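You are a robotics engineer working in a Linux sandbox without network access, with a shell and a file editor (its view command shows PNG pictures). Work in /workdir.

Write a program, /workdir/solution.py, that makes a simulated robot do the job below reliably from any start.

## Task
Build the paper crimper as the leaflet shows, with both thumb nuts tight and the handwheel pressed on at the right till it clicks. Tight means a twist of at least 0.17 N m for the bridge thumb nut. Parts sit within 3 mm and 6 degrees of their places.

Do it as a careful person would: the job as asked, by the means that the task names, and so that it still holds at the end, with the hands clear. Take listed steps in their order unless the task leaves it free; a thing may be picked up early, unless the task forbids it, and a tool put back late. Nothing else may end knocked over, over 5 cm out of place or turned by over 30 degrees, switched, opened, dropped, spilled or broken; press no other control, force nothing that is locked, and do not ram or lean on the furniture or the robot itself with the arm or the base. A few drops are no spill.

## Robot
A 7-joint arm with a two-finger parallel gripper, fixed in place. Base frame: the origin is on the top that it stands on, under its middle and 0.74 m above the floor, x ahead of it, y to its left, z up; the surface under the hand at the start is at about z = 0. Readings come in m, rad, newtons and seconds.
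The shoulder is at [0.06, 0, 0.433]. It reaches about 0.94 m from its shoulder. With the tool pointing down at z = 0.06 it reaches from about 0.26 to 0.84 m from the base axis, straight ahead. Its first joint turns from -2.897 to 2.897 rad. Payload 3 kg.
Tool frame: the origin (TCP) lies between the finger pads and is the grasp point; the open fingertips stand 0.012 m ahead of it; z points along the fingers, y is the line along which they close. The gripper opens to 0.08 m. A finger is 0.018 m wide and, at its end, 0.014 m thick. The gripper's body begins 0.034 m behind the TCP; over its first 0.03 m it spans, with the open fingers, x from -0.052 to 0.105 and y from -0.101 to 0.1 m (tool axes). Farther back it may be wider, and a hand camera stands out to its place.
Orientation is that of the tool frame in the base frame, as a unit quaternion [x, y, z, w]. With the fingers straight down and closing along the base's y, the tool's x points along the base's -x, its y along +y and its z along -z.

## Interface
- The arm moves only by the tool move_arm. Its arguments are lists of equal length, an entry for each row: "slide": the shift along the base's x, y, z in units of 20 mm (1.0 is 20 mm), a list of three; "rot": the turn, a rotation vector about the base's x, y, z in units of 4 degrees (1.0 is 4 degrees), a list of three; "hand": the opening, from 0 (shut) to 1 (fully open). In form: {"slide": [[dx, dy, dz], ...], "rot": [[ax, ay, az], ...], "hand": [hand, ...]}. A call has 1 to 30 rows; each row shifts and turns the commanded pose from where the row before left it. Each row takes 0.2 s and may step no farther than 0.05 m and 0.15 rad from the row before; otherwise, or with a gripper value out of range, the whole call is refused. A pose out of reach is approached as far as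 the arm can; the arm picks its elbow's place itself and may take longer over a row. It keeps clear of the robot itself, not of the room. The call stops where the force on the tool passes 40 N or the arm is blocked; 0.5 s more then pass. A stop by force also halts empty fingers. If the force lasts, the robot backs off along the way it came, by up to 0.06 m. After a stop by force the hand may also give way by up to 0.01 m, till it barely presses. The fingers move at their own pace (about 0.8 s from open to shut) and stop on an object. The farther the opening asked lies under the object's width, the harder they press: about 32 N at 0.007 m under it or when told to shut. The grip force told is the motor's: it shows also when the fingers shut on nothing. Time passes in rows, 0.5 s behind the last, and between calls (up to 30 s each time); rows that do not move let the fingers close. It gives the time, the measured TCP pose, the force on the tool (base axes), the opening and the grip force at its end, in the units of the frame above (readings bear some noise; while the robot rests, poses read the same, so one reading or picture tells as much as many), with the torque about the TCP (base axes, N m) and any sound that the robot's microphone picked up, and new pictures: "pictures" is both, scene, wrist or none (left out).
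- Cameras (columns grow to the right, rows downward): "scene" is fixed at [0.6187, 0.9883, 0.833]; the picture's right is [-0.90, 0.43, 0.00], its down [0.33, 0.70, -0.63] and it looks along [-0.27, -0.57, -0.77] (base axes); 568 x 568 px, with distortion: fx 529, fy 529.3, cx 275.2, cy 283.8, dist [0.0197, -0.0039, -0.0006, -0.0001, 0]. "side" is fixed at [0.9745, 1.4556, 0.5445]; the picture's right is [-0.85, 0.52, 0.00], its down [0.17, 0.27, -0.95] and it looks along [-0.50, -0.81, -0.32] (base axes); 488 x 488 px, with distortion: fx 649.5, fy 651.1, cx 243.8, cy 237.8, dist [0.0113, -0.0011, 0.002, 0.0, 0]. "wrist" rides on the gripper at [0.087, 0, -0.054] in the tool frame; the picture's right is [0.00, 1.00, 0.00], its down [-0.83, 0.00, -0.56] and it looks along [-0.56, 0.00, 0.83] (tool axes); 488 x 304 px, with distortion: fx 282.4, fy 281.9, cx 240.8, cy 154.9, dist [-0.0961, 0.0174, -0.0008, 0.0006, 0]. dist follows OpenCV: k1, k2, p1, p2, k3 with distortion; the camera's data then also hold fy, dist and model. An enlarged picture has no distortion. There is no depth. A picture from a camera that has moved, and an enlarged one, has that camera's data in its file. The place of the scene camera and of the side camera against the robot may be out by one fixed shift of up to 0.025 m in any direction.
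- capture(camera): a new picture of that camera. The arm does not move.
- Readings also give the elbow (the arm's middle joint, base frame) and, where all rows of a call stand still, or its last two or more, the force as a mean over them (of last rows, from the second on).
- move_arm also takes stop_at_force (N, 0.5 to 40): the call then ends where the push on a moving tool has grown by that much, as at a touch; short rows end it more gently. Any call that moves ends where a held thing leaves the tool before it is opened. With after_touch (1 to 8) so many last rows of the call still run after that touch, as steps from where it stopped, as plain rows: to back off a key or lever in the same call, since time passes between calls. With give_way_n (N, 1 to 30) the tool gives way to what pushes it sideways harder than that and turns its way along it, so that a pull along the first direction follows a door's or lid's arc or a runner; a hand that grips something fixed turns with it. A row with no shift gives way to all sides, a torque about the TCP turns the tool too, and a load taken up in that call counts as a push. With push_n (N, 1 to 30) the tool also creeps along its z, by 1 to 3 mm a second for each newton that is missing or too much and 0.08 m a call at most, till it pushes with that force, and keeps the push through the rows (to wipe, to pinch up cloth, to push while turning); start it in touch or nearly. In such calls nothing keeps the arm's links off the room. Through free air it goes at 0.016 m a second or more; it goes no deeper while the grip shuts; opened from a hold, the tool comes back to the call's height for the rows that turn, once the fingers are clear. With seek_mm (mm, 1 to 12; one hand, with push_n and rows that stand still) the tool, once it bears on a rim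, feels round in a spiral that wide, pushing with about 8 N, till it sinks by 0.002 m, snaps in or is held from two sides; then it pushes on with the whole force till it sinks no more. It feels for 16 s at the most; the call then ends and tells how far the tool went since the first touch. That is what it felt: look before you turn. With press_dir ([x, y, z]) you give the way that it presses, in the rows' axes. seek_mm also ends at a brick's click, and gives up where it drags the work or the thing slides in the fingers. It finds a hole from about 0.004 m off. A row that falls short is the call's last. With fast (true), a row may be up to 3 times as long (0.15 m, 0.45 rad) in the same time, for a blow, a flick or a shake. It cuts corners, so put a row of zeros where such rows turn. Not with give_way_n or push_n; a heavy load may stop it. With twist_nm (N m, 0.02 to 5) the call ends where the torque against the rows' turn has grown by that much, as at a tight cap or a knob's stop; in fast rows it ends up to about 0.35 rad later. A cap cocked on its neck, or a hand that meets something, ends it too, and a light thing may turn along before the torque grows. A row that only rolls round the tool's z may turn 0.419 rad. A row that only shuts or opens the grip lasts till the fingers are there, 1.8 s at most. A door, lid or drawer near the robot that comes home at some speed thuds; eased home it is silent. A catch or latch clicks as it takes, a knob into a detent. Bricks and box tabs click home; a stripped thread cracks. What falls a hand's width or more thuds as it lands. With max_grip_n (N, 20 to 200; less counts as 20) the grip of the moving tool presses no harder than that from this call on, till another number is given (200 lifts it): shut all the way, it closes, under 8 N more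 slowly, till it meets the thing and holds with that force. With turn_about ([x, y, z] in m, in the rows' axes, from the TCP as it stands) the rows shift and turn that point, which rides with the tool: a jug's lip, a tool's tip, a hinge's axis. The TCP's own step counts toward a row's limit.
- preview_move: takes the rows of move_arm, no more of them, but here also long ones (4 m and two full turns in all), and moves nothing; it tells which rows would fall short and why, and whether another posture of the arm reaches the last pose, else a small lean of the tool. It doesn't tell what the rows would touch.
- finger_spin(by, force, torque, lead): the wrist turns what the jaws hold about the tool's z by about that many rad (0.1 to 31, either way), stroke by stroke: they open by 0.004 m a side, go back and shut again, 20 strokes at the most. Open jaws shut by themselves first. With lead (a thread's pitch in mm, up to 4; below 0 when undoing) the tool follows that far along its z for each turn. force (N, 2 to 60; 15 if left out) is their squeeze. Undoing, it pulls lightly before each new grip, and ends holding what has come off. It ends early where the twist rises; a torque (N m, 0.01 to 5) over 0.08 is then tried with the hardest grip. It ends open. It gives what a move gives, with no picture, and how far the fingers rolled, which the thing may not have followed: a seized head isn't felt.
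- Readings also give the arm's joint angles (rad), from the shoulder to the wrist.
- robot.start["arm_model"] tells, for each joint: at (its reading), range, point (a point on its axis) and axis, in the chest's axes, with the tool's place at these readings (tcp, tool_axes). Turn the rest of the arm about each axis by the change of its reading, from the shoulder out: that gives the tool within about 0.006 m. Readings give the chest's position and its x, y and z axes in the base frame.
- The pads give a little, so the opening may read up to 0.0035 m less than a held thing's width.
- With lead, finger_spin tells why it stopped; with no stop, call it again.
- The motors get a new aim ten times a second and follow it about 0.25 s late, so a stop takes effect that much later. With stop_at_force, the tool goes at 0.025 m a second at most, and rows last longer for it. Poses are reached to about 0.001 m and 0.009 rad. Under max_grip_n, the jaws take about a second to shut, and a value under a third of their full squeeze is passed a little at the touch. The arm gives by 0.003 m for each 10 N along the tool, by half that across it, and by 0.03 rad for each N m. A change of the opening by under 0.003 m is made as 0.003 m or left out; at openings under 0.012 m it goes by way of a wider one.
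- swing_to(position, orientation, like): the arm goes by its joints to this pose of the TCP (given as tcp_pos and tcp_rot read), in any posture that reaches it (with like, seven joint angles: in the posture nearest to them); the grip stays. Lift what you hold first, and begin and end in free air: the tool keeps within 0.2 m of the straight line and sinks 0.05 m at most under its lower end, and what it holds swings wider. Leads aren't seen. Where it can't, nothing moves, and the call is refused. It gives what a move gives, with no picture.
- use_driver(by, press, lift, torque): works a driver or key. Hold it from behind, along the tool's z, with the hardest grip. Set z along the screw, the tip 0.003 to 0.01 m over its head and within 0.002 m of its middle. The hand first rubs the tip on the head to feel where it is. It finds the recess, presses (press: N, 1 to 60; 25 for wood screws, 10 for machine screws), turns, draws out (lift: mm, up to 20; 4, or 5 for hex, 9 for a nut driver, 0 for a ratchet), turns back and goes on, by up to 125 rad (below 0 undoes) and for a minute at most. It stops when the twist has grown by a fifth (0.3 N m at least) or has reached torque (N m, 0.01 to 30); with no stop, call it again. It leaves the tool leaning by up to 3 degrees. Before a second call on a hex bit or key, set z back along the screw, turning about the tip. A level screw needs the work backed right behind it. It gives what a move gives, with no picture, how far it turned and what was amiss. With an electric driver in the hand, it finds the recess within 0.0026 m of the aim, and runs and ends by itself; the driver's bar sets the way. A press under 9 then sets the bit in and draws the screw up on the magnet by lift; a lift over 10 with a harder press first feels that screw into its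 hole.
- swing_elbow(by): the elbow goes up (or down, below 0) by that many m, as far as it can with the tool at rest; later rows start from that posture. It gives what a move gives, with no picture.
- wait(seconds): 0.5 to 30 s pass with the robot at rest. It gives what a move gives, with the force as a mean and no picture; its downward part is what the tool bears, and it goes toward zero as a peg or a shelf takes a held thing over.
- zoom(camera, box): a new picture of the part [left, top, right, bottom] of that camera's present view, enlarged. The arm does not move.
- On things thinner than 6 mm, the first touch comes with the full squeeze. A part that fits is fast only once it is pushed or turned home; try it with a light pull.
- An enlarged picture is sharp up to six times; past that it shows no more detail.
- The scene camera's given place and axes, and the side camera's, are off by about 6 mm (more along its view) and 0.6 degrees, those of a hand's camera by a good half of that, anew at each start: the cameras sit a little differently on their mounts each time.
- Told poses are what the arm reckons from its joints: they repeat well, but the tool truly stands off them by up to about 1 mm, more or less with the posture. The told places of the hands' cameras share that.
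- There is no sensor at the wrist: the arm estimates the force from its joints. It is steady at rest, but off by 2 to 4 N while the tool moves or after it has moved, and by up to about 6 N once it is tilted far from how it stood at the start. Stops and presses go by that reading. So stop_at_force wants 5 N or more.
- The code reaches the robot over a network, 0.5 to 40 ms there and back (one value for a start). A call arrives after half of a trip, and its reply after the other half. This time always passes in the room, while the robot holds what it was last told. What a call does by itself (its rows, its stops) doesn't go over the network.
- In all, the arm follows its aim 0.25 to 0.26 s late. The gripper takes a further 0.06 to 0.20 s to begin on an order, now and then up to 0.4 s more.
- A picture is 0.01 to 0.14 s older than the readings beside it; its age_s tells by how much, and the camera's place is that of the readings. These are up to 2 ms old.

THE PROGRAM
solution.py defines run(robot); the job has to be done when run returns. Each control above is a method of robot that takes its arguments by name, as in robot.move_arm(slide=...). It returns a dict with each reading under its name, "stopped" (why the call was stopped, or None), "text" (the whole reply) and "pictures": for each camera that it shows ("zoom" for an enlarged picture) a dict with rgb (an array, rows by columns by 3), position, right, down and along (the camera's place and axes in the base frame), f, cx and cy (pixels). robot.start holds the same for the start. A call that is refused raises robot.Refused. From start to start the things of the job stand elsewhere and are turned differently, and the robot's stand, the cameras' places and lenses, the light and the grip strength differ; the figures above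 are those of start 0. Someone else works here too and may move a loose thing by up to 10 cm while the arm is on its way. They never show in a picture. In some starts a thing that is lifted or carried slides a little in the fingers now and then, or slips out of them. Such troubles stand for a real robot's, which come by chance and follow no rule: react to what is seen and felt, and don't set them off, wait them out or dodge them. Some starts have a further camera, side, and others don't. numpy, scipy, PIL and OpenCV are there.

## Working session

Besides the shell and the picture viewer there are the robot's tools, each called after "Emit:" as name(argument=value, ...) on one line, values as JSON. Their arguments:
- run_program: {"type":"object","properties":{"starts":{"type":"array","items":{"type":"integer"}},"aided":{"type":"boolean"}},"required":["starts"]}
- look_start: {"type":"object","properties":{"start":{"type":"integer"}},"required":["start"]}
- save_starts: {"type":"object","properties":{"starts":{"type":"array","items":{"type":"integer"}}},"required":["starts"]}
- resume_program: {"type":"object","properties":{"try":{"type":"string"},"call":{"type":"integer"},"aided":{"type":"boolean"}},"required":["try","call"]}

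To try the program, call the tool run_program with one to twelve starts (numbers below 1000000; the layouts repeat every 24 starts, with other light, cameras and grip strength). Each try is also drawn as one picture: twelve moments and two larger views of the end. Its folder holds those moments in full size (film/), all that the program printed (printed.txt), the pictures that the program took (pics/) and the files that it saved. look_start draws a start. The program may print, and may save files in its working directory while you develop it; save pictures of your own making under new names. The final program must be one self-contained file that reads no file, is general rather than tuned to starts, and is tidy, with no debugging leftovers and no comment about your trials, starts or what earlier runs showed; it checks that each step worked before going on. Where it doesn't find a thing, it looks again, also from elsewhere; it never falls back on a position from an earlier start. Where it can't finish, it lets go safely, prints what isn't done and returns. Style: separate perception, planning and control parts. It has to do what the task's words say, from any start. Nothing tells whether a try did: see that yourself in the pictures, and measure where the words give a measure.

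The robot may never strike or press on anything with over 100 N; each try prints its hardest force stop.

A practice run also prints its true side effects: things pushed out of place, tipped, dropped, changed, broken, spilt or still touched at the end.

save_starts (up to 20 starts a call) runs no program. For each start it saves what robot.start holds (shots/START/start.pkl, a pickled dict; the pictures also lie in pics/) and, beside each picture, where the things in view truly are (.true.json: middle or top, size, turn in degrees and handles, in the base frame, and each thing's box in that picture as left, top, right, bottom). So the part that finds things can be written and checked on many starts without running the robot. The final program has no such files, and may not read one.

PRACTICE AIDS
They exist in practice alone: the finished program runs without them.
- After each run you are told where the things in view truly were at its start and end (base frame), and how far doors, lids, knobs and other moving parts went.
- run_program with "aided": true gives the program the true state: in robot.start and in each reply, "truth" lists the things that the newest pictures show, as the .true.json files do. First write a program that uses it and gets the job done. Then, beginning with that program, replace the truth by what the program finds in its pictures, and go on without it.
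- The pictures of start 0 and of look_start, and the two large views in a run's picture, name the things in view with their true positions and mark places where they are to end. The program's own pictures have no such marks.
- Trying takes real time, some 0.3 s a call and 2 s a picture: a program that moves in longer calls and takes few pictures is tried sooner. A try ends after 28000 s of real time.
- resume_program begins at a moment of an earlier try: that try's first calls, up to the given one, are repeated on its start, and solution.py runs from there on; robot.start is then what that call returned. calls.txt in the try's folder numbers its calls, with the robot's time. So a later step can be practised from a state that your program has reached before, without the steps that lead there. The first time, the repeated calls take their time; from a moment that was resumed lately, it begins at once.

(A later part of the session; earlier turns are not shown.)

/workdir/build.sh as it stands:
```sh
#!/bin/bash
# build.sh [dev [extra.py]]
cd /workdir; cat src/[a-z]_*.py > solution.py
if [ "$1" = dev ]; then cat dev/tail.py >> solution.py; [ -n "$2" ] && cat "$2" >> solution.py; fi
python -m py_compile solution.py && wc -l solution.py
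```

Emit:
resume_program(try="041_start17", call=225)

```text
start 17: the program ran to its end; ended at 436 s after 51 calls; force stops 0; side effects: none; picture: runs/051_start17/film.png
truly, at the start (base frame, m): paper crimper frame middle [0.303, 0.462, 0.064], turned -1.0 degrees; silver drive roller middle [0.209, 0.624, 0.024], turned -12.0 degrees; gold top roller middle [0.213, 0.176, 0.024], turned -4.0 degrees; white bearing block middle [0.458, 0.187, 0.02], turned -27.0 degrees; black pressure block middle [0.157, 0.309, 0.013], turned 145.0 degrees; white bearing block middle [0.3, 0.755, 0.02], turned 72.0 degrees; black pressure block middle [0.435, 0.734, 0.014], turned 141.0 degrees; silver bridge middle [0.403, 0.198, 0.017], turned 91.0 degrees; black feed plate middle [0.346, 0.594, 0.019], turned -84.0 degrees; bridge thumb nut middle [0.335, 0.115, 0.012], turned -105.0 degrees; bridge thumb nut middle [0.259, 0.674, 0.012], turned -106.0 degrees; black handwheel middle [0.399, 0.674, 0.034], turned -90.0 degrees; paper crimper leaflet middle [0.006, 0.477, 0.133], turned 91.0 degrees; blue project board middle [0.321, 0.397, 0.011], turned 91.0 degrees
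truly, at the end (base frame, m): paper crimper frame middle [0.303, 0.462, 0.064], turned -1.0 degrees; silver drive roller middle [0.312, 0.479, 0.056], turned 89.0 degrees; gold top roller middle [0.304, 0.478, 0.084], turned -91.0 degrees; white bearing block middle [0.355, 0.478, 0.076], turned -1.0 degrees; black pressure block middle [0.253, 0.48, 0.098], turned 179.0 degrees; white bearing block middle [0.253, 0.48, 0.076], turned 179.0 degrees; black pressure block middle [0.354, 0.478, 0.098], turned 179.0 degrees; silver bridge middle [0.403, 0.198, 0.017], turned 91.0 degrees; black feed plate middle [0.347, 0.594, 0.019], turned -84.0 degrees; bridge thumb nut middle [0.335, 0.115, 0.012], turned -105.0 degrees; bridge thumb nut middle [0.259, 0.674, 0.012], turned -106.0 degrees; black handwheel middle [0.399, 0.674, 0.034], turned -91.0 degrees; blue project board middle [0.321, 0.397, 0.011], turned 91.0 degrees; paper crimper leaflet middle [0.006, 0.477, 0.133], turned 91.0 degrees
case 17 0.0003162277660168031
done
calls 51 sim 436.1 cpu 29 wall 105
```

Emit:
resume_program(try="041_start14", call=371)

```text
start 14: the program ran to its end; ended at 942 s after 26 calls; force stops 0; side effects: none; picture: runs/052_start14/film.png
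truly, at the start (base frame, m): paper crimper frame middle [0.507, 0.126, 0.064], turned 180.0 degrees; silver drive roller middle [0.592, 0.359, 0.024], turned -46.0 degrees; gold top roller middle [0.276, 0.042, 0.024], turned -45.0 degrees; white bearing block middle [0.328, -0.018, 0.02], turned -132.0 degrees; black pressure block middle [0.297, -0.043, 0.014], turned -44.0 degrees; white bearing block middle [0.653, 0.192, 0.02], turned 68.0 degrees; black pressure block middle [0.852, 0.269, 0.014], turned -25.0 degrees; silver bridge middle [0.425, -0.078, 0.017], turned 45.0 degrees; black feed plate middle [0.536, 0.488, 0.013], turned 114.0 degrees; bridge thumb nut middle [0.264, -0.106, 0.012], turned 40.0 degrees; bridge thumb nut middle [0.709, 0.36, 0.012], turned 113.0 degrees; black handwheel middle [0.761, 0.26, 0.034], turned -87.0 degrees; paper crimper leaflet middle [0.285, 0.296, 0.133], turned 46.0 degrees; blue project board middle [0.509, 0.12, 0.011], turned 45.0 degrees
truly, at the end (base frame, m): paper crimper frame middle [0.507, 0.126, 0.064], turned 180.0 degrees; silver drive roller middle [0.499, 0.108, 0.056], turned 90.0 degrees; gold top roller middle [0.507, 0.108, 0.084], turned -90.0 degrees; white bearing block middle [0.456, 0.109, 0.076], turned 0.0 degrees; black pressure block middle [0.558, 0.108, 0.098], turned -2.0 degrees; white bearing block middle [0.558, 0.108, 0.076], turned -180.0 degrees; black pressure block middle [0.456, 0.109, 0.098], turned 179.0 degrees; silver bridge middle [0.508, 0.108, 0.11], turned 0.0 degrees; black feed plate middle [0.507, 0.158, 0.063], turned 180.0 degrees; bridge thumb nut middle [0.456, 0.09, 0.119], turned -51.0 degrees; bridge thumb nut middle [0.558, 0.127, 0.119], turned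 -168.0 degrees; black handwheel middle [0.617, 0.306, 0.031], turned -60.0 degrees; blue project board middle [0.51, 0.12, 0.011], turned 45.0 degrees; paper crimper leaflet middle [0.285, 0.296, 0.133], turned 46.0 degrees
case 14 0.00030000000000002247
done
calls 26 sim 941.6 cpu 26 wall 73
```

Emit:
resume_program(try="041_start19", call=101)

```text
start 19: the program ran to its end; ended at 254 s after 51 calls; force stops 0; side effects: none; picture: runs/053_start19/film.png
truly, at the start (base frame, m): paper crimper frame middle [0.346, 0.392, 0.064], turned -46.0 degrees; silver drive roller middle [0.21, 0.628, 0.024], turned -6.0 degrees; gold top roller middle [0.21, 0.18, 0.024], turned 1.0 degrees; white bearing block middle [0.467, 0.176, 0.02], turned 160.0 degrees; black pressure block middle [0.492, 0.269, 0.011], turned -109.0 degrees; white bearing block middle [0.148, 0.52, 0.014], turned -178.0 degrees; black pressure block middle [0.17, 0.642, 0.014], turned 171.0 degrees; silver bridge middle [0.4, 0.2, 0.017], turned 90.0 degrees; black feed plate middle [0.335, 0.591, 0.019], turned -29.0 degrees; bridge thumb nut middle [0.332, 0.093, 0.012], turned -35.0 degrees; bridge thumb nut middle [0.267, 0.743, 0.012], turned -40.0 degrees; black handwheel middle [0.4, 0.676, 0.034], turned -89.0 degrees; blue project board middle [0.32, 0.4, 0.011], turned 90.0 degrees; paper crimper leaflet middle [-0.021, 0.434, 0.133], turned 87.0 degrees
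truly, at the end (base frame, m): paper crimper frame middle [0.346, 0.392, 0.064], turned -46.0 degrees; silver drive roller middle [0.364, 0.399, 0.056], turned -136.0 degrees; gold top roller middle [0.357, 0.405, 0.084], turned 44.0 degrees; white bearing block middle [0.394, 0.367, 0.076], turned 134.0 degrees; black pressure block middle [0.492, 0.269, 0.011], turned -109.0 degrees; white bearing block middle [0.322, 0.44, 0.076], turned 134.0 degrees; black pressure block middle [0.17, 0.642, 0.014], turned 171.0 degrees; silver bridge middle [0.4, 0.2, 0.017], turned 90.0 degrees; black feed plate middle [0.335, 0.591, 0.019], turned -29.0 degrees; bridge thumb nut middle [0.332, 0.093, 0.012], turned -35.0 degrees; bridge thumb nut middle [0.267, 0.743, 0.012], turned -40.0 degrees; black handwheel middle [0.4, 0.676, 0.034], turned -90.0 degrees; blue project board middle [0.32, 0.4, 0.011], turned 90.0 degrees; paper crimper leaflet middle [-0.021, 0.434, 0.133], turned 87.0 degrees
case 19 0.00022360679774997917
done
calls 51 sim 254.2 cpu 27 wall 88
```

Emit:
resume_program(try="041_start18", call=375)

```text
start 18: the program ran to its end; ended at 963 s after 27 calls; force stops 0; side effects: none; picture: runs/054_start18/film.png
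truly, at the start (base frame, m): paper crimper frame middle [0.603, 0.122, 0.064], turned -45.0 degrees; silver drive roller middle [0.606, 0.342, 0.024], turned -57.0 degrees; gold top roller middle [0.287, 0.027, 0.024], turned -49.0 degrees; white bearing block middle [0.453, 0.082, 0.02], turned -108.0 degrees; black pressure block middle [0.456, 0.013, 0.014], turned 67.0 degrees; white bearing block middle [0.739, 0.21, 0.02], turned 163.0 degrees; black pressure block middle [0.821, 0.322, 0.014], turned -89.0 degrees; silver bridge middle [0.435, -0.094, 0.017], turned 45.0 degrees; black feed plate middle [0.484, 0.276, 0.019], turned 35.0 degrees; bridge thumb nut middle [0.264, 0.066, 0.012], turned -38.0 degrees; bridge thumb nut middle [0.708, 0.246, 0.012], turned 17.0 degrees; black handwheel middle [0.774, 0.24, 0.034], turned -134.0 degrees; paper crimper leaflet middle [0.344, 0.383, 0.133], turned 48.0 degrees; blue project board middle [0.521, 0.103, 0.011], turned 45.0 degrees
truly, at the end (base frame, m): paper crimper frame middle [0.603, 0.122, 0.064], turned -45.0 degrees; silver drive roller middle [0.62, 0.129, 0.056], turned 45.0 degrees; gold top roller middle [0.615, 0.135, 0.084], turned 45.0 degrees; white bearing block middle [0.579, 0.171, 0.076], turned -45.0 degrees; black pressure block middle [0.58, 0.171, 0.098], turned 135.0 degrees; white bearing block middle [0.652, 0.098, 0.076], turned 135.0 degrees; black pressure block middle [0.652, 0.099, 0.098], turned 135.0 degrees; silver bridge middle [0.615, 0.135, 0.11], turned 135.0 degrees; black feed plate middle [0.58, 0.1, 0.063], turned 135.0 degrees; bridge thumb nut middle [0.566, 0.157, 0.119], turned -17.0 degrees; bridge thumb nut middle [0.665, 0.112, 0.119], turned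 96.0 degrees; black handwheel middle [0.67, 0.08, 0.056], turned 45.0 degrees; blue project board middle [0.521, 0.103, 0.011], turned 45.0 degrees
case 18 0.0002999999999999947
done
calls 27 sim 962.9 cpu 26 wall 80
```

```bash
cd /workdir; ./dt 052 14 150 | head -40; grep -l leant runs/05*/dev.txt; grep -n "STEPS = " -A22 src/b_models.py
```

```text
375:STEPS = [
376-    Step(DRIVE_ROLLER, at_mm(0, ROLLER_Y, 49.65), from_above(85, 23)),
377-    *[Step(BEARING, at_mm(s * POST_X, ROLLER_Y, 55.4), from_above(75, 49), 1.5) for s in SIDES],
378-    Step(TOP_ROLLER, at_mm(0, ROLLER_Y, 77.7), from_above(58, 23)),
379-    *[Step(PRESSURE, at_mm(s * POST_X, ROLLER_Y, 83.4), from_above(46, 21), 2.5) for s in SIDES],
380-    Step(BRIDGE, at_mm(0, ROLLER_Y, 100), from_above(38, 20)),
381-    *[Step(NUT, at_mm(s * POST_X, ROLLER_Y + s * STUD_Y, 107), from_above(32, 13), 6)
382-      for s in SIDES],
383-    Step(FEED_PLATE, at_mm(0, SOCKET_Y, 43.9), np.array([(0, -12, 62), (0, -12, 22), (0, 0, 22)])),
384-    Step(WHEEL, at_mm(78, ROLLER_Y, 49.65), np.array([(30, 0, 100), (30, 0, 0), (17, 0, 0)]), 0),
385-]
386-
387-
388-@cache
389-def assembly(count):
390-    """The frame with the parts of the first steps in it, as one kind of thing."""
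391-    solids, boxes = [hull.points / MM for hull in FRAME.shape.hulls], FRAME.boxes
392-    for step in STEPS[:count]:
393-        solids += [carry(step.seat, hull.points) / MM for hull in step.kind.shape.hulls]
394-        boxes += step.kind.boxes.placed(step.seat)
395-    return replace(FRAME, shape=Shape(solids, spacing=2.5), boxes=boxes)
396-
397-ls: cannot access '/workdir/runs/042_start14': No such file or directory
cut: /dev.txt: No such file or directory
```

```bash
cd /workdir; cat dt; ./dt 52 14 150 | head -40
```

```text
#!/bin/bash
# dt RUN START [width]
cut -c1-${3:-170} $(ls -d /workdir/runs/$(printf %03d $1)_start${2:-*} | tail -1)/dev.txt | grep -v "^     "
case 14 0.00030000000000002247
#0 t0 do ===== 9 feed plate
  #4 [0] loose plate q0.74 (s0.60 c0.93 v1.00 e267) d3.3 6.2 -5.9 -0.6 -0.1 0.3 at [536.2 487.3  12.5] up[0. 0. 1.]
  #4 [1] loose plate q0.72 (s0.58 c0.93 v1.00 e257) d0.3 -0.7 -1.9 -4.3 -4.4 0.4 at [536.2 487.5  12.5] up[0. 0. 1.]
  #4 [2] loose plate q0.74 (s0.61 c0.93 v1.00 e269) d1.6 2.2 -6.2 11.0 -20.0 -5.9 at [536.2 487.4  12.5] up[0. 0. 1.]
  #4 [3] loose plate q0.82 (s0.73 c0.92 v1.00 e128) d0.2 -0.6 0.7 7.1 1.3 -0.1 at [536.6 487.4  22. ] up[ 0.2 -0.  -1. ]
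  #4 ID0 feed plate q0.74 up[0. 0. 1.] hd114 
  #8 [4] loose plate q0.79 (s0.69 c0.93 v1.00 e546) d0.2 -0.0 -0.0 -0.0 -0.1 -0.4 at [536.4 487.3  12.5] up[0. 0. 1.]
#8 t906 take feed plate p20 r0 w56 [0. 0.] c2.9
  #17 [5] frame frame q0.16 (s0.58 c0.07 v0.73 e172) d0.0 -0.4 -0.2 -0.0 -0.2 0.1
  #18 [6] held plate q0.88 (s0.86 c0.97 v0.71 e241) d-0.0 -0.2 0.2 -0.0 0.1 -0.1
  #21 [7] frame frame q0.17 (s0.83 c0.00 v0.50 e100) d-0.5 -0.2 -0.5 -0.0 -0.0 0.1
#22 t935 enter 
  #26 [8] seated plate q0.93 (s0.89 c0.97 v0.62 e222) d-0.1 -0.1 0.0 0.3 0.0 -0.0
done
calls 26 sim 941.6 cpu 26 wall 73
```

```bash
cd /workdir; ./build.sh dev
```

```text
2820 solution.py
```

Emit:
run_program(starts=[57,36,38,41,43,45])

```text
start 57: the program ran to its end; ended at 1503 s after 697 calls; force stops 0; side effects: none; picture: runs/055_start57/film.png
truly, at the start (base frame, m): paper crimper frame middle [0.242, -0.256, 0.064], turned -167.0 degrees; silver drive roller middle [0.17, -0.028, 0.024], turned -11.0 degrees; gold top roller middle [0.174, -0.476, 0.024], turned 1.0 degrees; white bearing block middle [0.442, -0.376, 0.02], turned -149.0 degrees; black pressure block middle [0.301, -0.577, 0.014], turned 119.0 degrees; white bearing block middle [0.187, -0.139, 0.02], turned -128.0 degrees; black pressure block middle [0.359, 0.112, 0.014], turned 81.0 degrees; silver bridge middle [0.364, -0.454, 0.017], turned 91.0 degrees; black feed plate middle [0.403, -0.194, 0.019], turned 37.0 degrees; bridge thumb nut middle [0.292, -0.532, 0.012], turned -155.0 degrees; bridge thumb nut middle [0.301, 0.028, 0.012], turned -140.0 degrees; black handwheel middle [0.359, 0.022, 0.034], turned -91.0 degrees; blue project board middle [0.282, -0.255, 0.011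], turned 91.0 degrees; paper crimper leaflet middle [-0.035, -0.367, 0.133], turned 94.0 degrees
truly, at the end (base frame, m): paper crimper frame middle [0.242, -0.256, 0.064], turned -167.0 degrees; silver drive roller middle [0.238, -0.275, 0.056], turned -77.0 degrees; gold top roller middle [0.247, -0.274, 0.084], turned 103.0 degrees; white bearing block middle [0.296, -0.262, 0.076], turned -167.0 degrees; black pressure block middle [0.295, -0.262, 0.098], turned -167.0 degrees; white bearing block middle [0.196, -0.285, 0.076], turned -167.0 degrees; black pressure block middle [0.196, -0.285, 0.098], turned 13.0 degrees; silver bridge middle [0.247, -0.274, 0.11], turned -167.0 degrees; black feed plate middle [0.23, -0.584, 0.019], turned 30.0 degrees; bridge thumb nut middle [0.291, -0.243, 0.119], turned -22.0 degrees; bridge thumb nut middle [0.201, -0.303, 0.119], turned 94.0 degrees; black handwheel middle [0.359, 0.022, 0.034], turned -134.0 degrees; paper crimper leaflet middle [-0.035, -0.367, 0.133], turned 94.0 degrees
Setback: the gold top roller isn't where it was.
Setback: the gold top roller has left the jaws.
Setback: there is no place for the thumb nut.
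Setback: there is no clear way.
Setback: there is no clear way.
Setback: there is no clear way.
Setback: there is no clear way.
Setback: there is no clear way.
Setback: there is no clear way.
Setback: there is no clear way.
Setback: there is no clear way.
Setback: there is no clear way.
Setback: there is no clear way.
Setback: there is no clear way.
Setback: there is no clear way.
Not done: feed plate, handwheel.
calls 697 sim 1503.3 cpu 371 wall 1999

start 36: the program ran to its end; ended at 1087 s after 429 calls; force stops 0; side effects: none; picture: runs/055_start36/film.png
truly, at the start (base frame, m): paper crimper frame middle [0.318, 0.414, 0.064], turned -24.0 degrees; silver drive roller middle [0.209, 0.62, 0.024], turned -10.0 degrees; gold top roller middle [0.196, 0.172, 0.024], turned -3.0 degrees; white bearing block middle [0.45, 0.201, 0.02], turned 136.0 degrees; black pressure block middle [0.454, 0.318, 0.014], turned 46.0 degrees; white bearing block middle [0.458, 0.527, 0.02], turned -19.0 degrees; black pressure block middle [0.399, 0.704, 0.014], turned -1.0 degrees; silver bridge middle [0.387, 0.187, 0.017], turned 88.0 degrees; black feed plate middle [0.367, 0.588, 0.019], turned -177.0 degrees; bridge thumb nut middle [0.268, 0.087, 0.012], turned -82.0 degrees; bridge thumb nut middle [0.347, 0.68, 0.012], turned -166.0 degrees; black handwheel middle [0.4, 0.663, 0.034], turned -91.0 degrees; paper crimper leaflet middle [0.001, 0.472, 0.133], turned 97.0 degrees
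truly, at the end (base frame, m): paper crimper frame middle [0.319, 0.414, 0.064], turned -24.0 degrees; silver drive roller middle [0.332, 0.426, 0.056], turned 66.0 degrees; gold top roller middle [0.326, 0.429, 0.084], turned -114.0 degrees; white bearing block middle [0.279, 0.45, 0.076], turned 156.0 degrees; black pressure block middle [0.279, 0.45, 0.098], turned 157.0 degrees; white bearing block middle [0.372, 0.409, 0.076], turned -24.0 degrees; black pressure block middle [0.372, 0.409, 0.098], turned 156.0 degrees; silver bridge middle [0.327, 0.43, 0.11], turned 156.0 degrees; black feed plate middle [0.305, 0.384, 0.063], turned 156.0 degrees; bridge thumb nut middle [0.38, 0.426, 0.119], turned 79.0 degrees; bridge thumb nut middle [0.271, 0.433, 0.119], turned -122.0 degrees; black handwheel middle [0.396, 0.398, 0.056], turned 66.0 degrees
Setback: the gold top roller isn't where it was.
Setback: there is no clear way.
The paper crimper is built.
calls 429 sim 1087.0 cpu 207 wall 1573

start 38: the program ran to its end; ended at 986 s after 413 calls; force stops 1, the hardest at 40 N; side effects: none; picture: runs/055_start38/film.png
truly, at the start (base frame, m): paper crimper frame middle [0.507, 0.126, 0.064], turned 180.0 degrees; silver drive roller middle [0.592, 0.359, 0.024], turned -46.0 degrees; gold top roller middle [0.276, 0.042, 0.024], turned -45.0 degrees; white bearing block middle [0.328, -0.018, 0.02], turned -132.0 degrees; black pressure block middle [0.297, -0.043, 0.014], turned -44.0 degrees; white bearing block middle [0.653, 0.192, 0.02], turned 68.0 degrees; black pressure block middle [0.852, 0.269, 0.014], turned -25.0 degrees; silver bridge middle [0.425, -0.078, 0.017], turned 45.0 degrees; black feed plate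 middle [0.536, 0.488, 0.013], turned 114.0 degrees; bridge thumb nut middle [0.264, -0.106, 0.012], turned 40.0 degrees; bridge thumb nut middle [0.709, 0.36, 0.012], turned 113.0 degrees; black handwheel middle [0.761, 0.26, 0.034], turned -87.0 degrees; paper crimper leaflet middle [0.285, 0.296, 0.133], turned 46.0 degrees; blue project board middle [0.509, 0.12, 0.011], turned 45.0 degrees
truly, at the end (base frame, m): paper crimper frame middle [0.507, 0.126, 0.064], turned 179.0 degrees; silver drive roller middle [0.499, 0.108, 0.056], turned 89.0 degrees; gold top roller middle [0.506, 0.108, 0.084], turned -90.0 degrees; white bearing block middle [0.558, 0.108, 0.076], turned -1.0 degrees; black pressure block middle [0.557, 0.108, 0.098], turned 0.0 degrees; white bearing block middle [0.455, 0.109, 0.076], turned 0.0 degrees; black pressure block middle [0.455, 0.109, 0.098], turned 179.0 degrees; silver bridge middle [0.507, 0.109, 0.11], turned 0.0 degrees; black feed plate middle [0.507, 0.159, 0.063], turned 180.0 degrees; bridge thumb nut middle [0.455, 0.09, 0.119], turned 167.0 degrees; bridge thumb nut middle [0.558, 0.127, 0.119], turned 59.0 degrees; black handwheel middle [0.429, 0.109, 0.056], turned 89.0 degrees; paper crimper leaflet middle [0.285, 0.296, 0.133], turned 46.0 degrees; blue project board middle [0.509, 0.12, 0.011], turned 45.0 degrees
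The paper crimper is built.
calls 413 sim 985.8 cpu 196 wall 1366

start 41: the program ran to its end; ended at 1105 s after 472 calls; force stops 0; side effects: none; picture: runs/055_start41/film.png
truly, at the start (base frame, m): paper crimper frame middle [0.303, 0.462, 0.064], turned -1.0 degrees; silver drive roller middle [0.209, 0.624, 0.024], turned -12.0 degrees; gold top roller middle [0.213, 0.176, 0.024], turned -4.0 degrees; white bearing block middle [0.458, 0.187, 0.02], turned -27.0 degrees; black pressure block middle [0.157, 0.309, 0.013], turned 145.0 degrees; white bearing block middle [0.3, 0.755, 0.02], turned 72.0 degrees; black pressure block middle [0.435, 0.734, 0.014], turned 141.0 degrees; silver bridge middle [0.403, 0.198, 0.017], turned 91.0 degrees; black feed plate middle [0.346, 0.594, 0.019], turned -84.0 degrees; bridge thumb nut middle [0.335, 0.115, 0.012], turned -105.0 degrees; bridge thumb nut middle [0.259, 0.674, 0.012], turned -106.0 degrees; black handwheel middle [0.399, 0.674, 0.034], turned -90.0 degrees; blue project board middle [0.321, 0.397, 0.011], turned 91.0 degrees
truly, at the end (base frame, m): paper crimper frame middle [0.303, 0.462, 0.064], turned -1.0 degrees; silver drive roller middle [0.311, 0.479, 0.056], turned 89.0 degrees; gold top roller middle [0.303, 0.479, 0.084], turned 89.0 degrees; white bearing block middle [0.355, 0.478, 0.076], turned -1.0 degrees; black pressure block middle [0.252, 0.481, 0.098], turned 179.0 degrees; white bearing block middle [0.252, 0.48, 0.076], turned -1.0 degrees; black pressure block middle [0.355, 0.478, 0.098], turned -1.0 degrees; silver bridge middle [0.304, 0.479, 0.11], turned 179.0 degrees; black feed plate middle [0.302, 0.429, 0.063], turned 179.0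 degrees; bridge thumb nut middle [0.252, 0.461, 0.119], turned 128.0 degrees; bridge thumb nut middle [0.355, 0.497, 0.119], turned -44.0 degrees; black handwheel middle [0.381, 0.477, 0.056], turned 89.0 degrees; paper crimper leaflet middle [0.006, 0.477, 0.133], turned 91.0 degrees; blue project board middle [0.321, 0.397, 0.011], turned 91.0 degrees
Setback: the jaws didn't get round the black pressure block.
The paper crimper is built.
calls 472 sim 1104.8 cpu 257 wall 1499

start 43: the program ran to its end; ended at 961 s after 405 calls; force stops 0; side effects: none; picture: runs/055_start43/film.png
truly, at the start (base frame, m): paper crimper frame middle [0.346, 0.392, 0.064], turned -46.0 degrees; silver drive roller middle [0.21, 0.628, 0.024], turned -6.0 degrees; gold top roller middle [0.21, 0.18, 0.024], turned 1.0 degrees; white bearing block middle [0.467, 0.176, 0.02], turned 160.0 degrees; black pressure block middle [0.492, 0.269, 0.011], turned -109.0 degrees; white bearing block middle [0.148, 0.52, 0.014], turned -178.0 degrees; black pressure block middle [0.17, 0.642, 0.014], turned 171.0 degrees; silver bridge middle [0.4, 0.2, 0.017], turned 90.0 degrees; black feed plate middle [0.335, 0.591, 0.019], turned -29.0 degrees; bridge thumb nut middle [0.332, 0.093, 0.012], turned -35.0 degrees; bridge thumb nut middle [0.267, 0.743, 0.012], turned -40.0 degrees; black handwheel middle [0.4, 0.676, 0.034], turned -89.0 degrees
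truly, at the end (base frame, m): paper crimper frame middle [0.346, 0.392, 0.064], turned -46.0 degrees; silver drive roller middle [0.363, 0.399, 0.056], turned -136.0 degrees; gold top roller middle [0.359, 0.404, 0.084], turned 44.0 degrees; white bearing block middle [0.394, 0.367, 0.076], turned 134.0 degrees; black pressure block middle [0.393, 0.367, 0.098], turned -46.0 degrees; white bearing block middle [0.323, 0.44, 0.076], turned -46.0 degrees; black pressure block middle [0.323, 0.44, 0.098], turned 134.0 degrees; silver bridge middle [0.359, 0.403, 0.11], turned 134.0 degrees; black feed plate middle [0.323, 0.369, 0.063], turned -46.0 degrees; bridge thumb nut middle [0.408, 0.381, 0.119], turned -178.0 degrees; bridge thumb nut middle [0.309, 0.427, 0.119], turned -55.0 degrees; black handwheel middle [0.412, 0.349, 0.056], turned 44.0 degrees
The paper crimper is built.
calls 405 sim 960.6 cpu 191 wall 1440

start 45: the program ran to its end; ended at 1020 s after 404 calls; force stops 0; side effects: none; picture: runs/055_start45/film.png
truly, at the start (base frame, m): paper crimper frame middle [0.437, -0.227, 0.064], turned -75.0 degrees; silver drive roller middle [0.676, -0.164, 0.024], turned -100.0 degrees; gold top roller middle [0.228, -0.173, 0.024], turned -87.0 degrees; white bearing block middle [0.172, -0.303, 0.02], turned -114.0 degrees; black pressure block middle [0.199, -0.08, 0.008], turned -25.0 degrees; white bearing block middle [0.568, -0.151, 0.02], turned -35.0 degrees; black pressure block middle [0.804, -0.205, 0.014], turned -94.0 degrees; silver bridge middle [0.252, -0.363, 0.017], turned 1.0 degrees; black feed plate middle [0.627, -0.253, 0.019], turned 18.0 degrees; bridge thumb nut middle [0.18, -0.265, 0.012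], turned 1.0 degrees; bridge thumb nut middle [0.785, -0.336, 0.012], turned 69.0 degrees; black handwheel middle [0.728, -0.353, 0.034], turned 179.0 degrees; paper crimper leaflet middle [0.457, 0.033, 0.133], turned 3.0 degrees; blue project board middle [0.45, -0.279, 0.011], turned 1.0 degrees
truly, at the end (base frame, m): paper crimper frame middle [0.437, -0.227, 0.064], turned -75.0 degrees; silver drive roller middle [0.455, -0.23, 0.056], turned 15.0 degrees; gold top roller middle [0.453, -0.224, 0.084], turned 14.0 degrees; white bearing block middle [0.44, -0.174, 0.076], turned -75.0 degrees; black pressure block middle [0.44, -0.174, 0.098], turned -75.0 degrees; white bearing block middle [0.466, -0.273, 0.076], turned -75.0 degrees; black pressure block middle [0.467, -0.273, 0.098], turned -75.0 degrees; silver bridge middle [0.453, -0.223, 0.11], turned 104.0 degrees; black feed plate middle [0.405, -0.236, 0.063], turned -75.0 degrees; bridge thumb nut middle [0.485, -0.267, 0.119], turned -119.0 degrees; bridge thumb nut middle [0.422, -0.178, 0.119], turned -28.0 degrees; black handwheel middle [0.473, -0.298, 0.056], turned 15.0 degrees; blue project board middle [0.45, -0.279, 0.011], turned 1.0 degrees
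Setback: the black pressure block has left the jaws.
The paper crimper is built.
calls 404 sim 1019.9 cpu 210 wall 1480
```

```bash
cd /workdir; ./dt 55 57 170 | grep -n -v "frame frame\|finger_spin" | sed -n '/===== 7/,$p' | cut -c1-170 | head -130
```

```text
149:#291 t524 do ===== 7 thumb nut
150:  #295 [98] loose nut q0.95 (s0.92 c0.94 v1.00 e49) d2.4 -0.8 -0.3 2.5 -14.2 -3.6 at [303.3  27.6  11.7] up[0.2 0.1 1. ]
151:  #295 [99] loose nut q0.55 (s0.31 c0.94 v1.00 e27) d-3.0 -0.3 1.4 -2.1 19.3 -0.7 at [301.8  27.5  18.4] up[0.9 0.  0.4]
152:  #295 [100] loose nut q0.66 (s0.47 c0.94 v1.00 e54) d-1.2 0.1 2.4 1.2 8.6 -7.7 at [302.5  27.4  12. ] up[ 0. -0. -1.]
153:  #295 ID11 thumb nut q0.95 up[0.2 0.1 1. ] hd-11 
154:  #300 [101] loose nut q0.90 (s0.85 c0.94 v1.00 e117) d-1.7 -0.2 0.7 -2.0 14.9 -1.4 at [301.6  27.3  12.5] up[0. 0. 1.]
155:  #305 [102] loose nut q0.91 (s0.85 c0.95 v1.00 e130) d0.2 -0.0 -0.5 0.0 0.1 -0.4 at [301.8  27.3  12. ] up[-0.  0.  1.]
156:#305 t547 take thumb nut p10 r0 w24 [-5. 10.] c3.5
157:  #308 move_arm {'stop_at_force': 9} z0.0235 f[-0.7, -0.9, 0.9] w0.0346  row 7: the force on the tool changed by as 
158:#310 t556 put_down 
159:  #311 [103] held nut q0.93 (s0.88 c0.99 v0.90 e62) d-0.0 -0.1 -0.1 -0.1 0.2 -0.0
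160:Setback: there is no place for the thumb nut.
161:#312 t573 do ===== 7 thumb nut
162:#312 t573 put_down 
163:  #313 [104] held nut q0.95 (s0.91 c1.00 v0.90 e60) d-0.0 0.2 -0.1 0.0 0.2 0.0
164:  #317 [105] held nut q0.94 (s0.90 c1.00 v0.89 e63) d0.0 0.2 0.2 -0.0 -0.3 -0.0
165:  #323 [106] loose nut q0.92 (s0.87 c0.93 v1.00 e62) d0.1 1.7 2.7 -1.6 0.7 18.8 at [ 403.3 -312.1   14.7] up[ 0. -0.  1.]
166:  #323 [107] loose nut q0.40 (s0.30 c0.88 v1.00 e28) d0.8 -1.2 -1.6 -10.5 -15.3 7.0 at [ 400.5 -309.3   18.4] up[0.9 0.  0.4]
167:  #323 [108] loose nut q0.69 (s0.53 c0.93 v1.00 e50) d-0.1 0.2 1.1 -0.5 0.2 2.5 at [ 403.2 -311.7   15.9] up[-0.   0.1 -1. ]
168:  #323 ID12 thumb nut q0.92 up[ 0. -0.  1.] hd-41 
169:  #327 [109] loose nut q0.88 (s0.80 c1.00 v1.00 e92) d0.5 -0.6 -2.8 1.7 -0.4 -0.3 at [ 403.8 -312.6   11.9] up[-0. -0.  1.]
170:  #332 [110] loose nut q0.87 (s0.80 c0.95 v1.00 e123) d-0.4 0.1 0.5 -0.1 -0.1 -0.8 at [ 403.4 -312.5   12.4] up[ 0. -0.  1.]
171:#332 t600 take thumb nut p0 r0 w24 [0. 7.] c1.3
173:  #343 [112] held nut q0.98 (s0.97 c0.98 v0.86 e59) d0.1 -0.2 0.2 0.0 -0.4 -0.0
174:  #345 [113] held nut q0.98 (s0.97 c0.98 v0.81 e59) d0.0 -0.3 0.1 -0.0 -0.1 -0.0
176:#347 t621 enter 
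177:  #348 move_arm {'stop_at_force': 8} z0.1348 f[0.1, 0.5, -0.2] w0.0235  row 5: the force on the tool changed by as 
178:  #352 [115] seated nut q0.86 (s0.77 c0.99 v1.00 e62) d0.2 -0.7 5.1 -0.5 0.2 0.1
179:#352 t631 tighten 
186:  #367 [116] seated nut q0.81 (s0.73 c1.00 v1.00 e57) d0.1 -0.9 -0.1 -0.5 0.4 -0.1
187:#367 t822 do ===== 8 thumb nut
188:  #371 [117] loose nut q0.89 (s0.83 c0.93 v1.00 e64) d-1.0 -0.2 -0.1 1.3 1.1 -1.2 at [ 292.3 -533.    12. ] up[-0. -0.  1.]
189:  #371 [118] loose nut q0.45 (s0.33 c0.89 v1.00 e27) d-3.0 1.3 0.8 -4.3 29.1 9.8 at [ 295.9 -531.1   18. ] up[0.8 0.  0.6]
190:  #371 [119] loose nut q0.64 (s0.45 c0.93 v1.00 e51) d0.4 1.0 2.2 2.4 -9.0 -108.5 at [ 292.1 -533.4   12. ] up[ 0.  0. -1.]
191:  #371 ID13 thumb nut q0.89 up[-0. -0.  1.] hd6 
192:  #375 [120] loose nut q0.91 (s0.85 c1.00 v1.00 e65) d0.1 -0.2 -0.0 0.0 -0.0 2.8 at [ 292.4 -533.1   12. ] up[-0. -0.  1.]
193:#375 t833 take thumb nut p-0 r-0 w24 [0. 7.] c1.2
195:  #386 [122] held nut q0.96 (s0.93 c0.98 v0.87 e57) d-0.2 -0.2 -0.9 -0.2 0.3 -0.0
196:  #388 [123] held nut q0.96 (s0.93 c0.98 v0.82 e53) d0.0 -0.2 0.0 -0.0 -0.1 -0.0
198:#390 t857 enter 
199:  #391 move_arm {'stop_at_force': 8} z0.133 f[0.5, 0.7, 0.0] w0.024  row 5: the force on the tool changed by as 
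200:  #395 [125] seated nut q0.86 (s0.78 c0.99 v1.00 e63) d0.3 -0.7 4.5 -0.1 0.1 -0.2
201:#395 t868 tighten 
208:  #410 [126] seated nut q0.87 (s0.78 c1.00 v1.00 e62) d0.1 -0.9 -0.2 -0.0 0.4 -0.0
209:#410 t1081 do ===== 9 feed plate
210:  #414 [127] loose plate q0.70 (s0.54 c0.95 v1.00 e217) d-0.4 -1.8 -0.1 -1.4 3.8 -1.3 at [ 403.8 -194.7   18.5] up[0. 0. 1.]
211:  #414 [128] loose plate q0.70 (s0.54 c0.95 v1.00 e214) d-0.3 1.3 -1.7 15.4 16.2 -1.6 at [ 403.8 -194.7   18.5] up[-0.  0.  1.]
212:  #414 [129] loose plate q0.76 (s0.70 c0.94 v1.00 e114) d1.2 1.4 7.0 0.1 0.5 -0.3 at [ 404.5 -194.3   25.4] up[-0.   0.1 -1. ]
213:  #414 ID14 feed plate q0.70 up[0. 0. 1.] hd37 
214:  #418 [130] loose plate q0.78 (s0.70 c0.90 v1.00 e496) d-0.3 -0.3 -0.1 -0.1 -0.1 -0.1 at [ 403.6 -195.    18.4] up[ 0. -0.  1.]
215:#418 t1098 take feed plate p0 r-0 w56 [-15.   0.] c4.1
216:#425 t1110 put_down 
217:  #426 [131] held plate q0.86 (s0.83 c0.95 v0.49 e155) d-0.0 0.0 -0.1 0.0 0.1 -0.2
218:  #430 [132] held plate q0.80 (s0.78 c0.81 v0.51 e146) d0.0 -0.5 -0.0 -0.1 -0.1 0.0
219:Setback: there is no clear way.
220:#433 t1123 do ===== 9 feed plate
221:  #436 [133] loose plate q0.73 (s0.57 c0.97 v1.00 e247) d0.5 -1.8 -0.0 0.0 0.0 0.1 at [ 230.8 -585.6   18.5] up[-0.  0.  1.]
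222:  #436 [134] loose plate q0.73 (s0.57 c0.97 v1.00 e246) d0.4 1.7 -0.2 -2.4 -0.7 5.2 at [ 230.8 -585.6   18.5] up[ 0. -0.  1.]
223:  #436 [135] loose plate q0.76 (s0.61 c0.98 v1.00 e273) d0.5 -0.5 -0.3 -26.9 -1.7 0.1 at [ 231.1 -585.6   18.5] up[0. 0. 1.]
224:  #436 [136] loose plate q0.71 (s0.64 c0.97 v1.00 e102) d-0.3 2.9 4.7 4.0 2.1 0.6 at [ 230.9 -584.8   25.3] up[ 0.2 -0.1 -1. ]
225:  #436 ID15 feed plate q0.76 up[0. 0. 1.] hd0 
226:  #440 [137] loose plate q0.72 (s0.58 c0.95 v1.00 e465) d0.2 -0.0 0.0 0.1 0.0 0.0 at [ 231.3 -585.6   18.5] up[0. 0. 1.]
227:#440 t1135 take feed plate p10 r0 w56 [-20.   4.] c2.9
228:#447 t1147 put_down 
229:  #448 [138] held plate q0.91 (s0.88 c0.98 v0.56 e196) d0.1 0.3 0.3 -0.0 -0.3 0.5
230:  #452 [139] held plate q0.93 (s0.91 c0.96 v0.56 e185) d-0.3 -0.3 0.2 -0.2 0.9 0.1
231:Setback: there is no clear way.
232:#455 t1160 do ===== 9 feed plate
233:  #458 [140] loose plate q0.73 (s0.60 c0.94 v1.00 e240) d-0.5 -0.5 -0.0 -0.0 0.1 0.0 at [ 229.9 -584.3   18.5] up[-0.  0.  1.]
234:  #458 [141] loose plate q0.58 (s0.38 c0.95 v1.00 e175) d-1.3 -1.2 0.9 2.8 8.6 2.3 at [ 230.4 -584.3   20.8] up[-0.1  0.4  0.9]
235:  #458 [142] loose plate q0.76 (s0.69 c0.94 v1.00 e122) d0.1 0.5 7.2 1.7 -2.7 0.0 at [ 229.5 -582.4   22.6] up[-0.1  0.1 -1. ]
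236:  #458 ID16 feed plate q0.73 up[-0.  0.  1.] hd30 
237:  #462 [143] loose plate q0.76 (s0.64 c0.95 v1.00 e502) d0.3 0.2 -0.1 0.1 0.0 -0.1 at [ 230.2 -584.1   18.4] up[-0.  0.  1.]
238:#462 t1167 take feed plate p10 r-0 w56 [-20.   4.] c2.9
239:#469 t1178 put_down 
240:  #470 [144] held plate q0.91 (s0.89 c0.95 v0.55 e205) d-0.1 0.4 -0.1 0.3 0.2 0.1
241:  #474 [145] held plate q0.95 (s0.94 c0.96 v0.55 e214) d0.0 -0.1 0.1 0.1 -0.1 0.0
242:Setback: there is no clear way.
243:#477 t1190 do ===== 9 feed plate
244:  #480 [146] loose plate q0.76 (s0.65 c0.94 v1.00 e243) d0.8 -0.0 1.1 4.5 -9.1 0.4 at [ 231.1 -583.8   19.6] up[ 0.2 -0.   1. ]
245:  #480 [147] loose plate q0.60 (s0.42 c0.94 v1.00 e183) d-0.3 -0.7 3.7 5.6 2.0 2.0 at [ 231.1 -584.2   22.9] up[-0.2  0.4  0.9]
246:  #480 [148] loose plate q0.76 (s0.70 c0.95 v1.00 e126) d0.2 0.2 6.0 3.9 -0.7 -0.1 at [ 229.1 -582.9   22.5] up[-0.1  0.1 -1. ]
247:  #480 ID17 feed plate q0.76 up[ 0.2 -0.   1. ] hd30 
248:  #484 [149] loose plate q0.77 (s0.66 c0.95 v1.00 e491) d-0.9 -0.3 -1.2 -4.5 9.0 -0.2 at [ 230.2 -584.2   18.4] up[0. 0. 1.]
249:  #489 [150] loose plate q0.76 (s0.64 c0.95 v1.00 e496) d-0.1 -0.1 0.1 0.1 0.0 0.0 at [ 230.2 -584.3   18.5] up[0. 0. 1.]
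250:#489 t1203 take feed plate p10 r0 w56 [-20.   4.] c2.9
251:#496 t1214 put_down 
252:  #497 [151] held plate q0.94 (s0.92 c0.96 v0.54 e202) d-0.2 0.1 -0.3 -0.3 0.6 0.6
253:  #501 [152] held plate q0.92 (s0.89 c0.98 v0.54 e193) d-0.1 0.4 -0.1 0.1 0.3 0.0
254:Setback: there is no clear way.
255:#504 t1228 do ===== 9 feed plate
256:  #507 [153] loose plate q0.78 (s0.65 c0.97 v1.00 e235) d-1.8 -0.3 1.6 -1.3 10.5 -0.2 at [ 228.5 -584.    20.1] up[-0.2 -0.   1. ]
257:  #507 [154] loose plate q0.71 (s0.54 c0.97 v1.00 e229) d-0.2 -5.5 0.0 -21.7 2.3 -0.6 at [ 230.5 -583.9   18.5] up[0. 0. 1.]
258:  #507 [155] loose plate q0.75 (s0.69 c0.97 v1.00 e118) d0.0 0.1 0.5 0.0 0.1 -0.0 at [ 229.9 -582.2   22.6] up[-0.1 -0.1 -1. ]
259:  #507 ID18 feed plate q0.78 up[-0.2 -0.   1. ] hd-0 
260:  #511 [156] loose plate q0.77 (s0.66 c0.95 v1.00 e519) d1.6 0.2 -1.9 1.4 -10.5 0.3 at [ 230.1 -583.8   18.3] up[0. 0. 1.]
261:  #516 [157] loose plate q0.76 (s0.64 c0.95 v1.00 e508) d0.0 0.0 0.1 0.0 -0.1 -0.0 at [ 230.2 -583.8   18.4] up[0. 0. 1.]
262:#516 t1240 take feed plate p10 r0 w56 [-20.   4.] c2.9
263:#523 t1251 put_down 
264:  #524 [158] held plate q0.90 (s0.87 c0.99 v0.53 e192) d-0.2 0.4 -0.4 0.2 0.6 0.5
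265:  #528 [159] held plate q0.92 (s0.90 c0.97 v0.53 e179) d-0.0 -0.3 0.0 -0.0 -0.0 0.1
266:Setback: there is no clear way.
267:#531 t1264 do ===== 9 feed plate
268:  #534 [160] loose plate q0.73 (s0.59 c0.96 v1.00 e242) d-0.3 -0.8 -0.0 -0.0 0.1 0.5 at [ 230.  -584.6   18.5] up[-0.  0.  1.]
269:  #534 [161] loose plate q0.59 (s0.41 c0.94 v1.00 e165) d-0.8 -0.3 5.7 1.3 -1.5 1.7 at [ 231.2 -583.8   24.6] up[-0.2  0.5  0.8]
270:  #534 [162] loose plate q0.76 (s0.67 c0.95 v1.00 e122) d-1.9 -0.7 7.6 0.4 1.4 -0.1 at [ 229.5 -585.    25.8] up[ 0.  0. -1.]
271:  #534 ID19 feed plate q0.73 up[-0.  0.  1.] hd31 
272:  #538 [163] loose plate q0.81 (s0.71 c0.94 v1.00 e546) d0.2 0.1 -0.0 0.1 0.0 -0.1 at [ 230.2 -584.5   18.5] up[-0.  0.  1.]
273:#538 t1271 take feed plate p10 r-0 w56 [-20.   4.] c2.9
274:#545 t1283 put_down 
275:  #546 [164] held plate q0.90 (s0.88 c0.95 v0.54 e194) d-0.2 0.1 -0.3 0.2 0.8 0.3
276:  #550 [165] held plate q0.91 (s0.88 c0.97 v0.54 e192) d-0.1 -0.1 -0.1 0.1 0.3 -0.0
277:Setback: there is no clear way.
278:#553 t1295 do ===== 9 feed plate
279:  #556 [166] loose plate q0.75 (s0.62 c0.96 v1.00 e244) d1.2 -0.7 0.6 4.6 -8.3 0.1 at [ 231.5 -584.5   19.1] up[ 0.2 -0.   1. ]
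280:  #556 [167] loose plate q0.59 (s0.41 c0.95 v1.00 e172) d-1.2 -0.9 2.4 4.8 4.8 4.3 at [ 230.6 -585.    21.3] up[-0.2  0.4  0.9]
281:  #556 [168] loose plate q0.75 (s0.68 c0.95 v1.00 e127) d0.3 0.1 5.1 5.0 0.4 -0.3 at [ 229.6 -583.5   22.1] up[-0.1  0.1 -1. ]
282:  #556 ID20 feed plate q0.75 up[ 0.2 -0.   1. ] hd30 
283:  #560 [169] loose plate q0.79 (s0.68 c0.95 v1.00 e525) d-1.3 -0.6 -0.7 -4.5 8.3 -0.3 at [ 230.2 -585.1   18.4] up[0. 0. 1.]
284:  #565 [170] loose plate q0.77 (s0.66 c0.96 v1.00 e519) d-0.0 -0.1 0.0 0.0 0.1 0.1 at [ 230.1 -585.2   18.4] up[-0.  0.  1.]
285:#565 t1308 take feed plate p10 r-0 w56 [-20.   4.] c2.9
286:#572 t1319 put_down 
287:  #573 [171] held plate q0.92 (s0.90 c0.95 v0.54 e200) d-0.1 0.5 -0.2 0.1 0.4 0.2
288:  #577 [172] held plate q0.95 (s0.93 c0.96 v0.55 e190) d-0.0 -0.1 0.0 -0.0 -0.0 -0.0
289:Setback: there is no clear way.
290:#580 t1331 do ===== 9 feed plate
291:  #583 [173] loose plate q0.71 (s0.57 c0.96 v1.00 e238) d-0.5 -0.4 -0.0 -0.0 0.1 0.4 at [ 229.8 -584.2   18.5] up[-0.  0.  1.]
292:  #583 [174] loose plate q0.71 (s0.57 c0.96 v1.00 e244) d-1.9 -1.2 -0.4 20.2 24.7 4.0 at [ 229.8 -584.2   18.5] up[0. 0. 1.]
293:  #583 [175] loose plate q0.75 (s0.68 c0.96 v1.00 e125) d0.1 0.4 7.0 1.5 -2.7 -0.0 at [ 229.5 -582.3   22.6] up[-0.   0.1 -1. ]
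294:  #583 ID21 feed plate q0.71 up[0. 0. 1.] hd-150 
```

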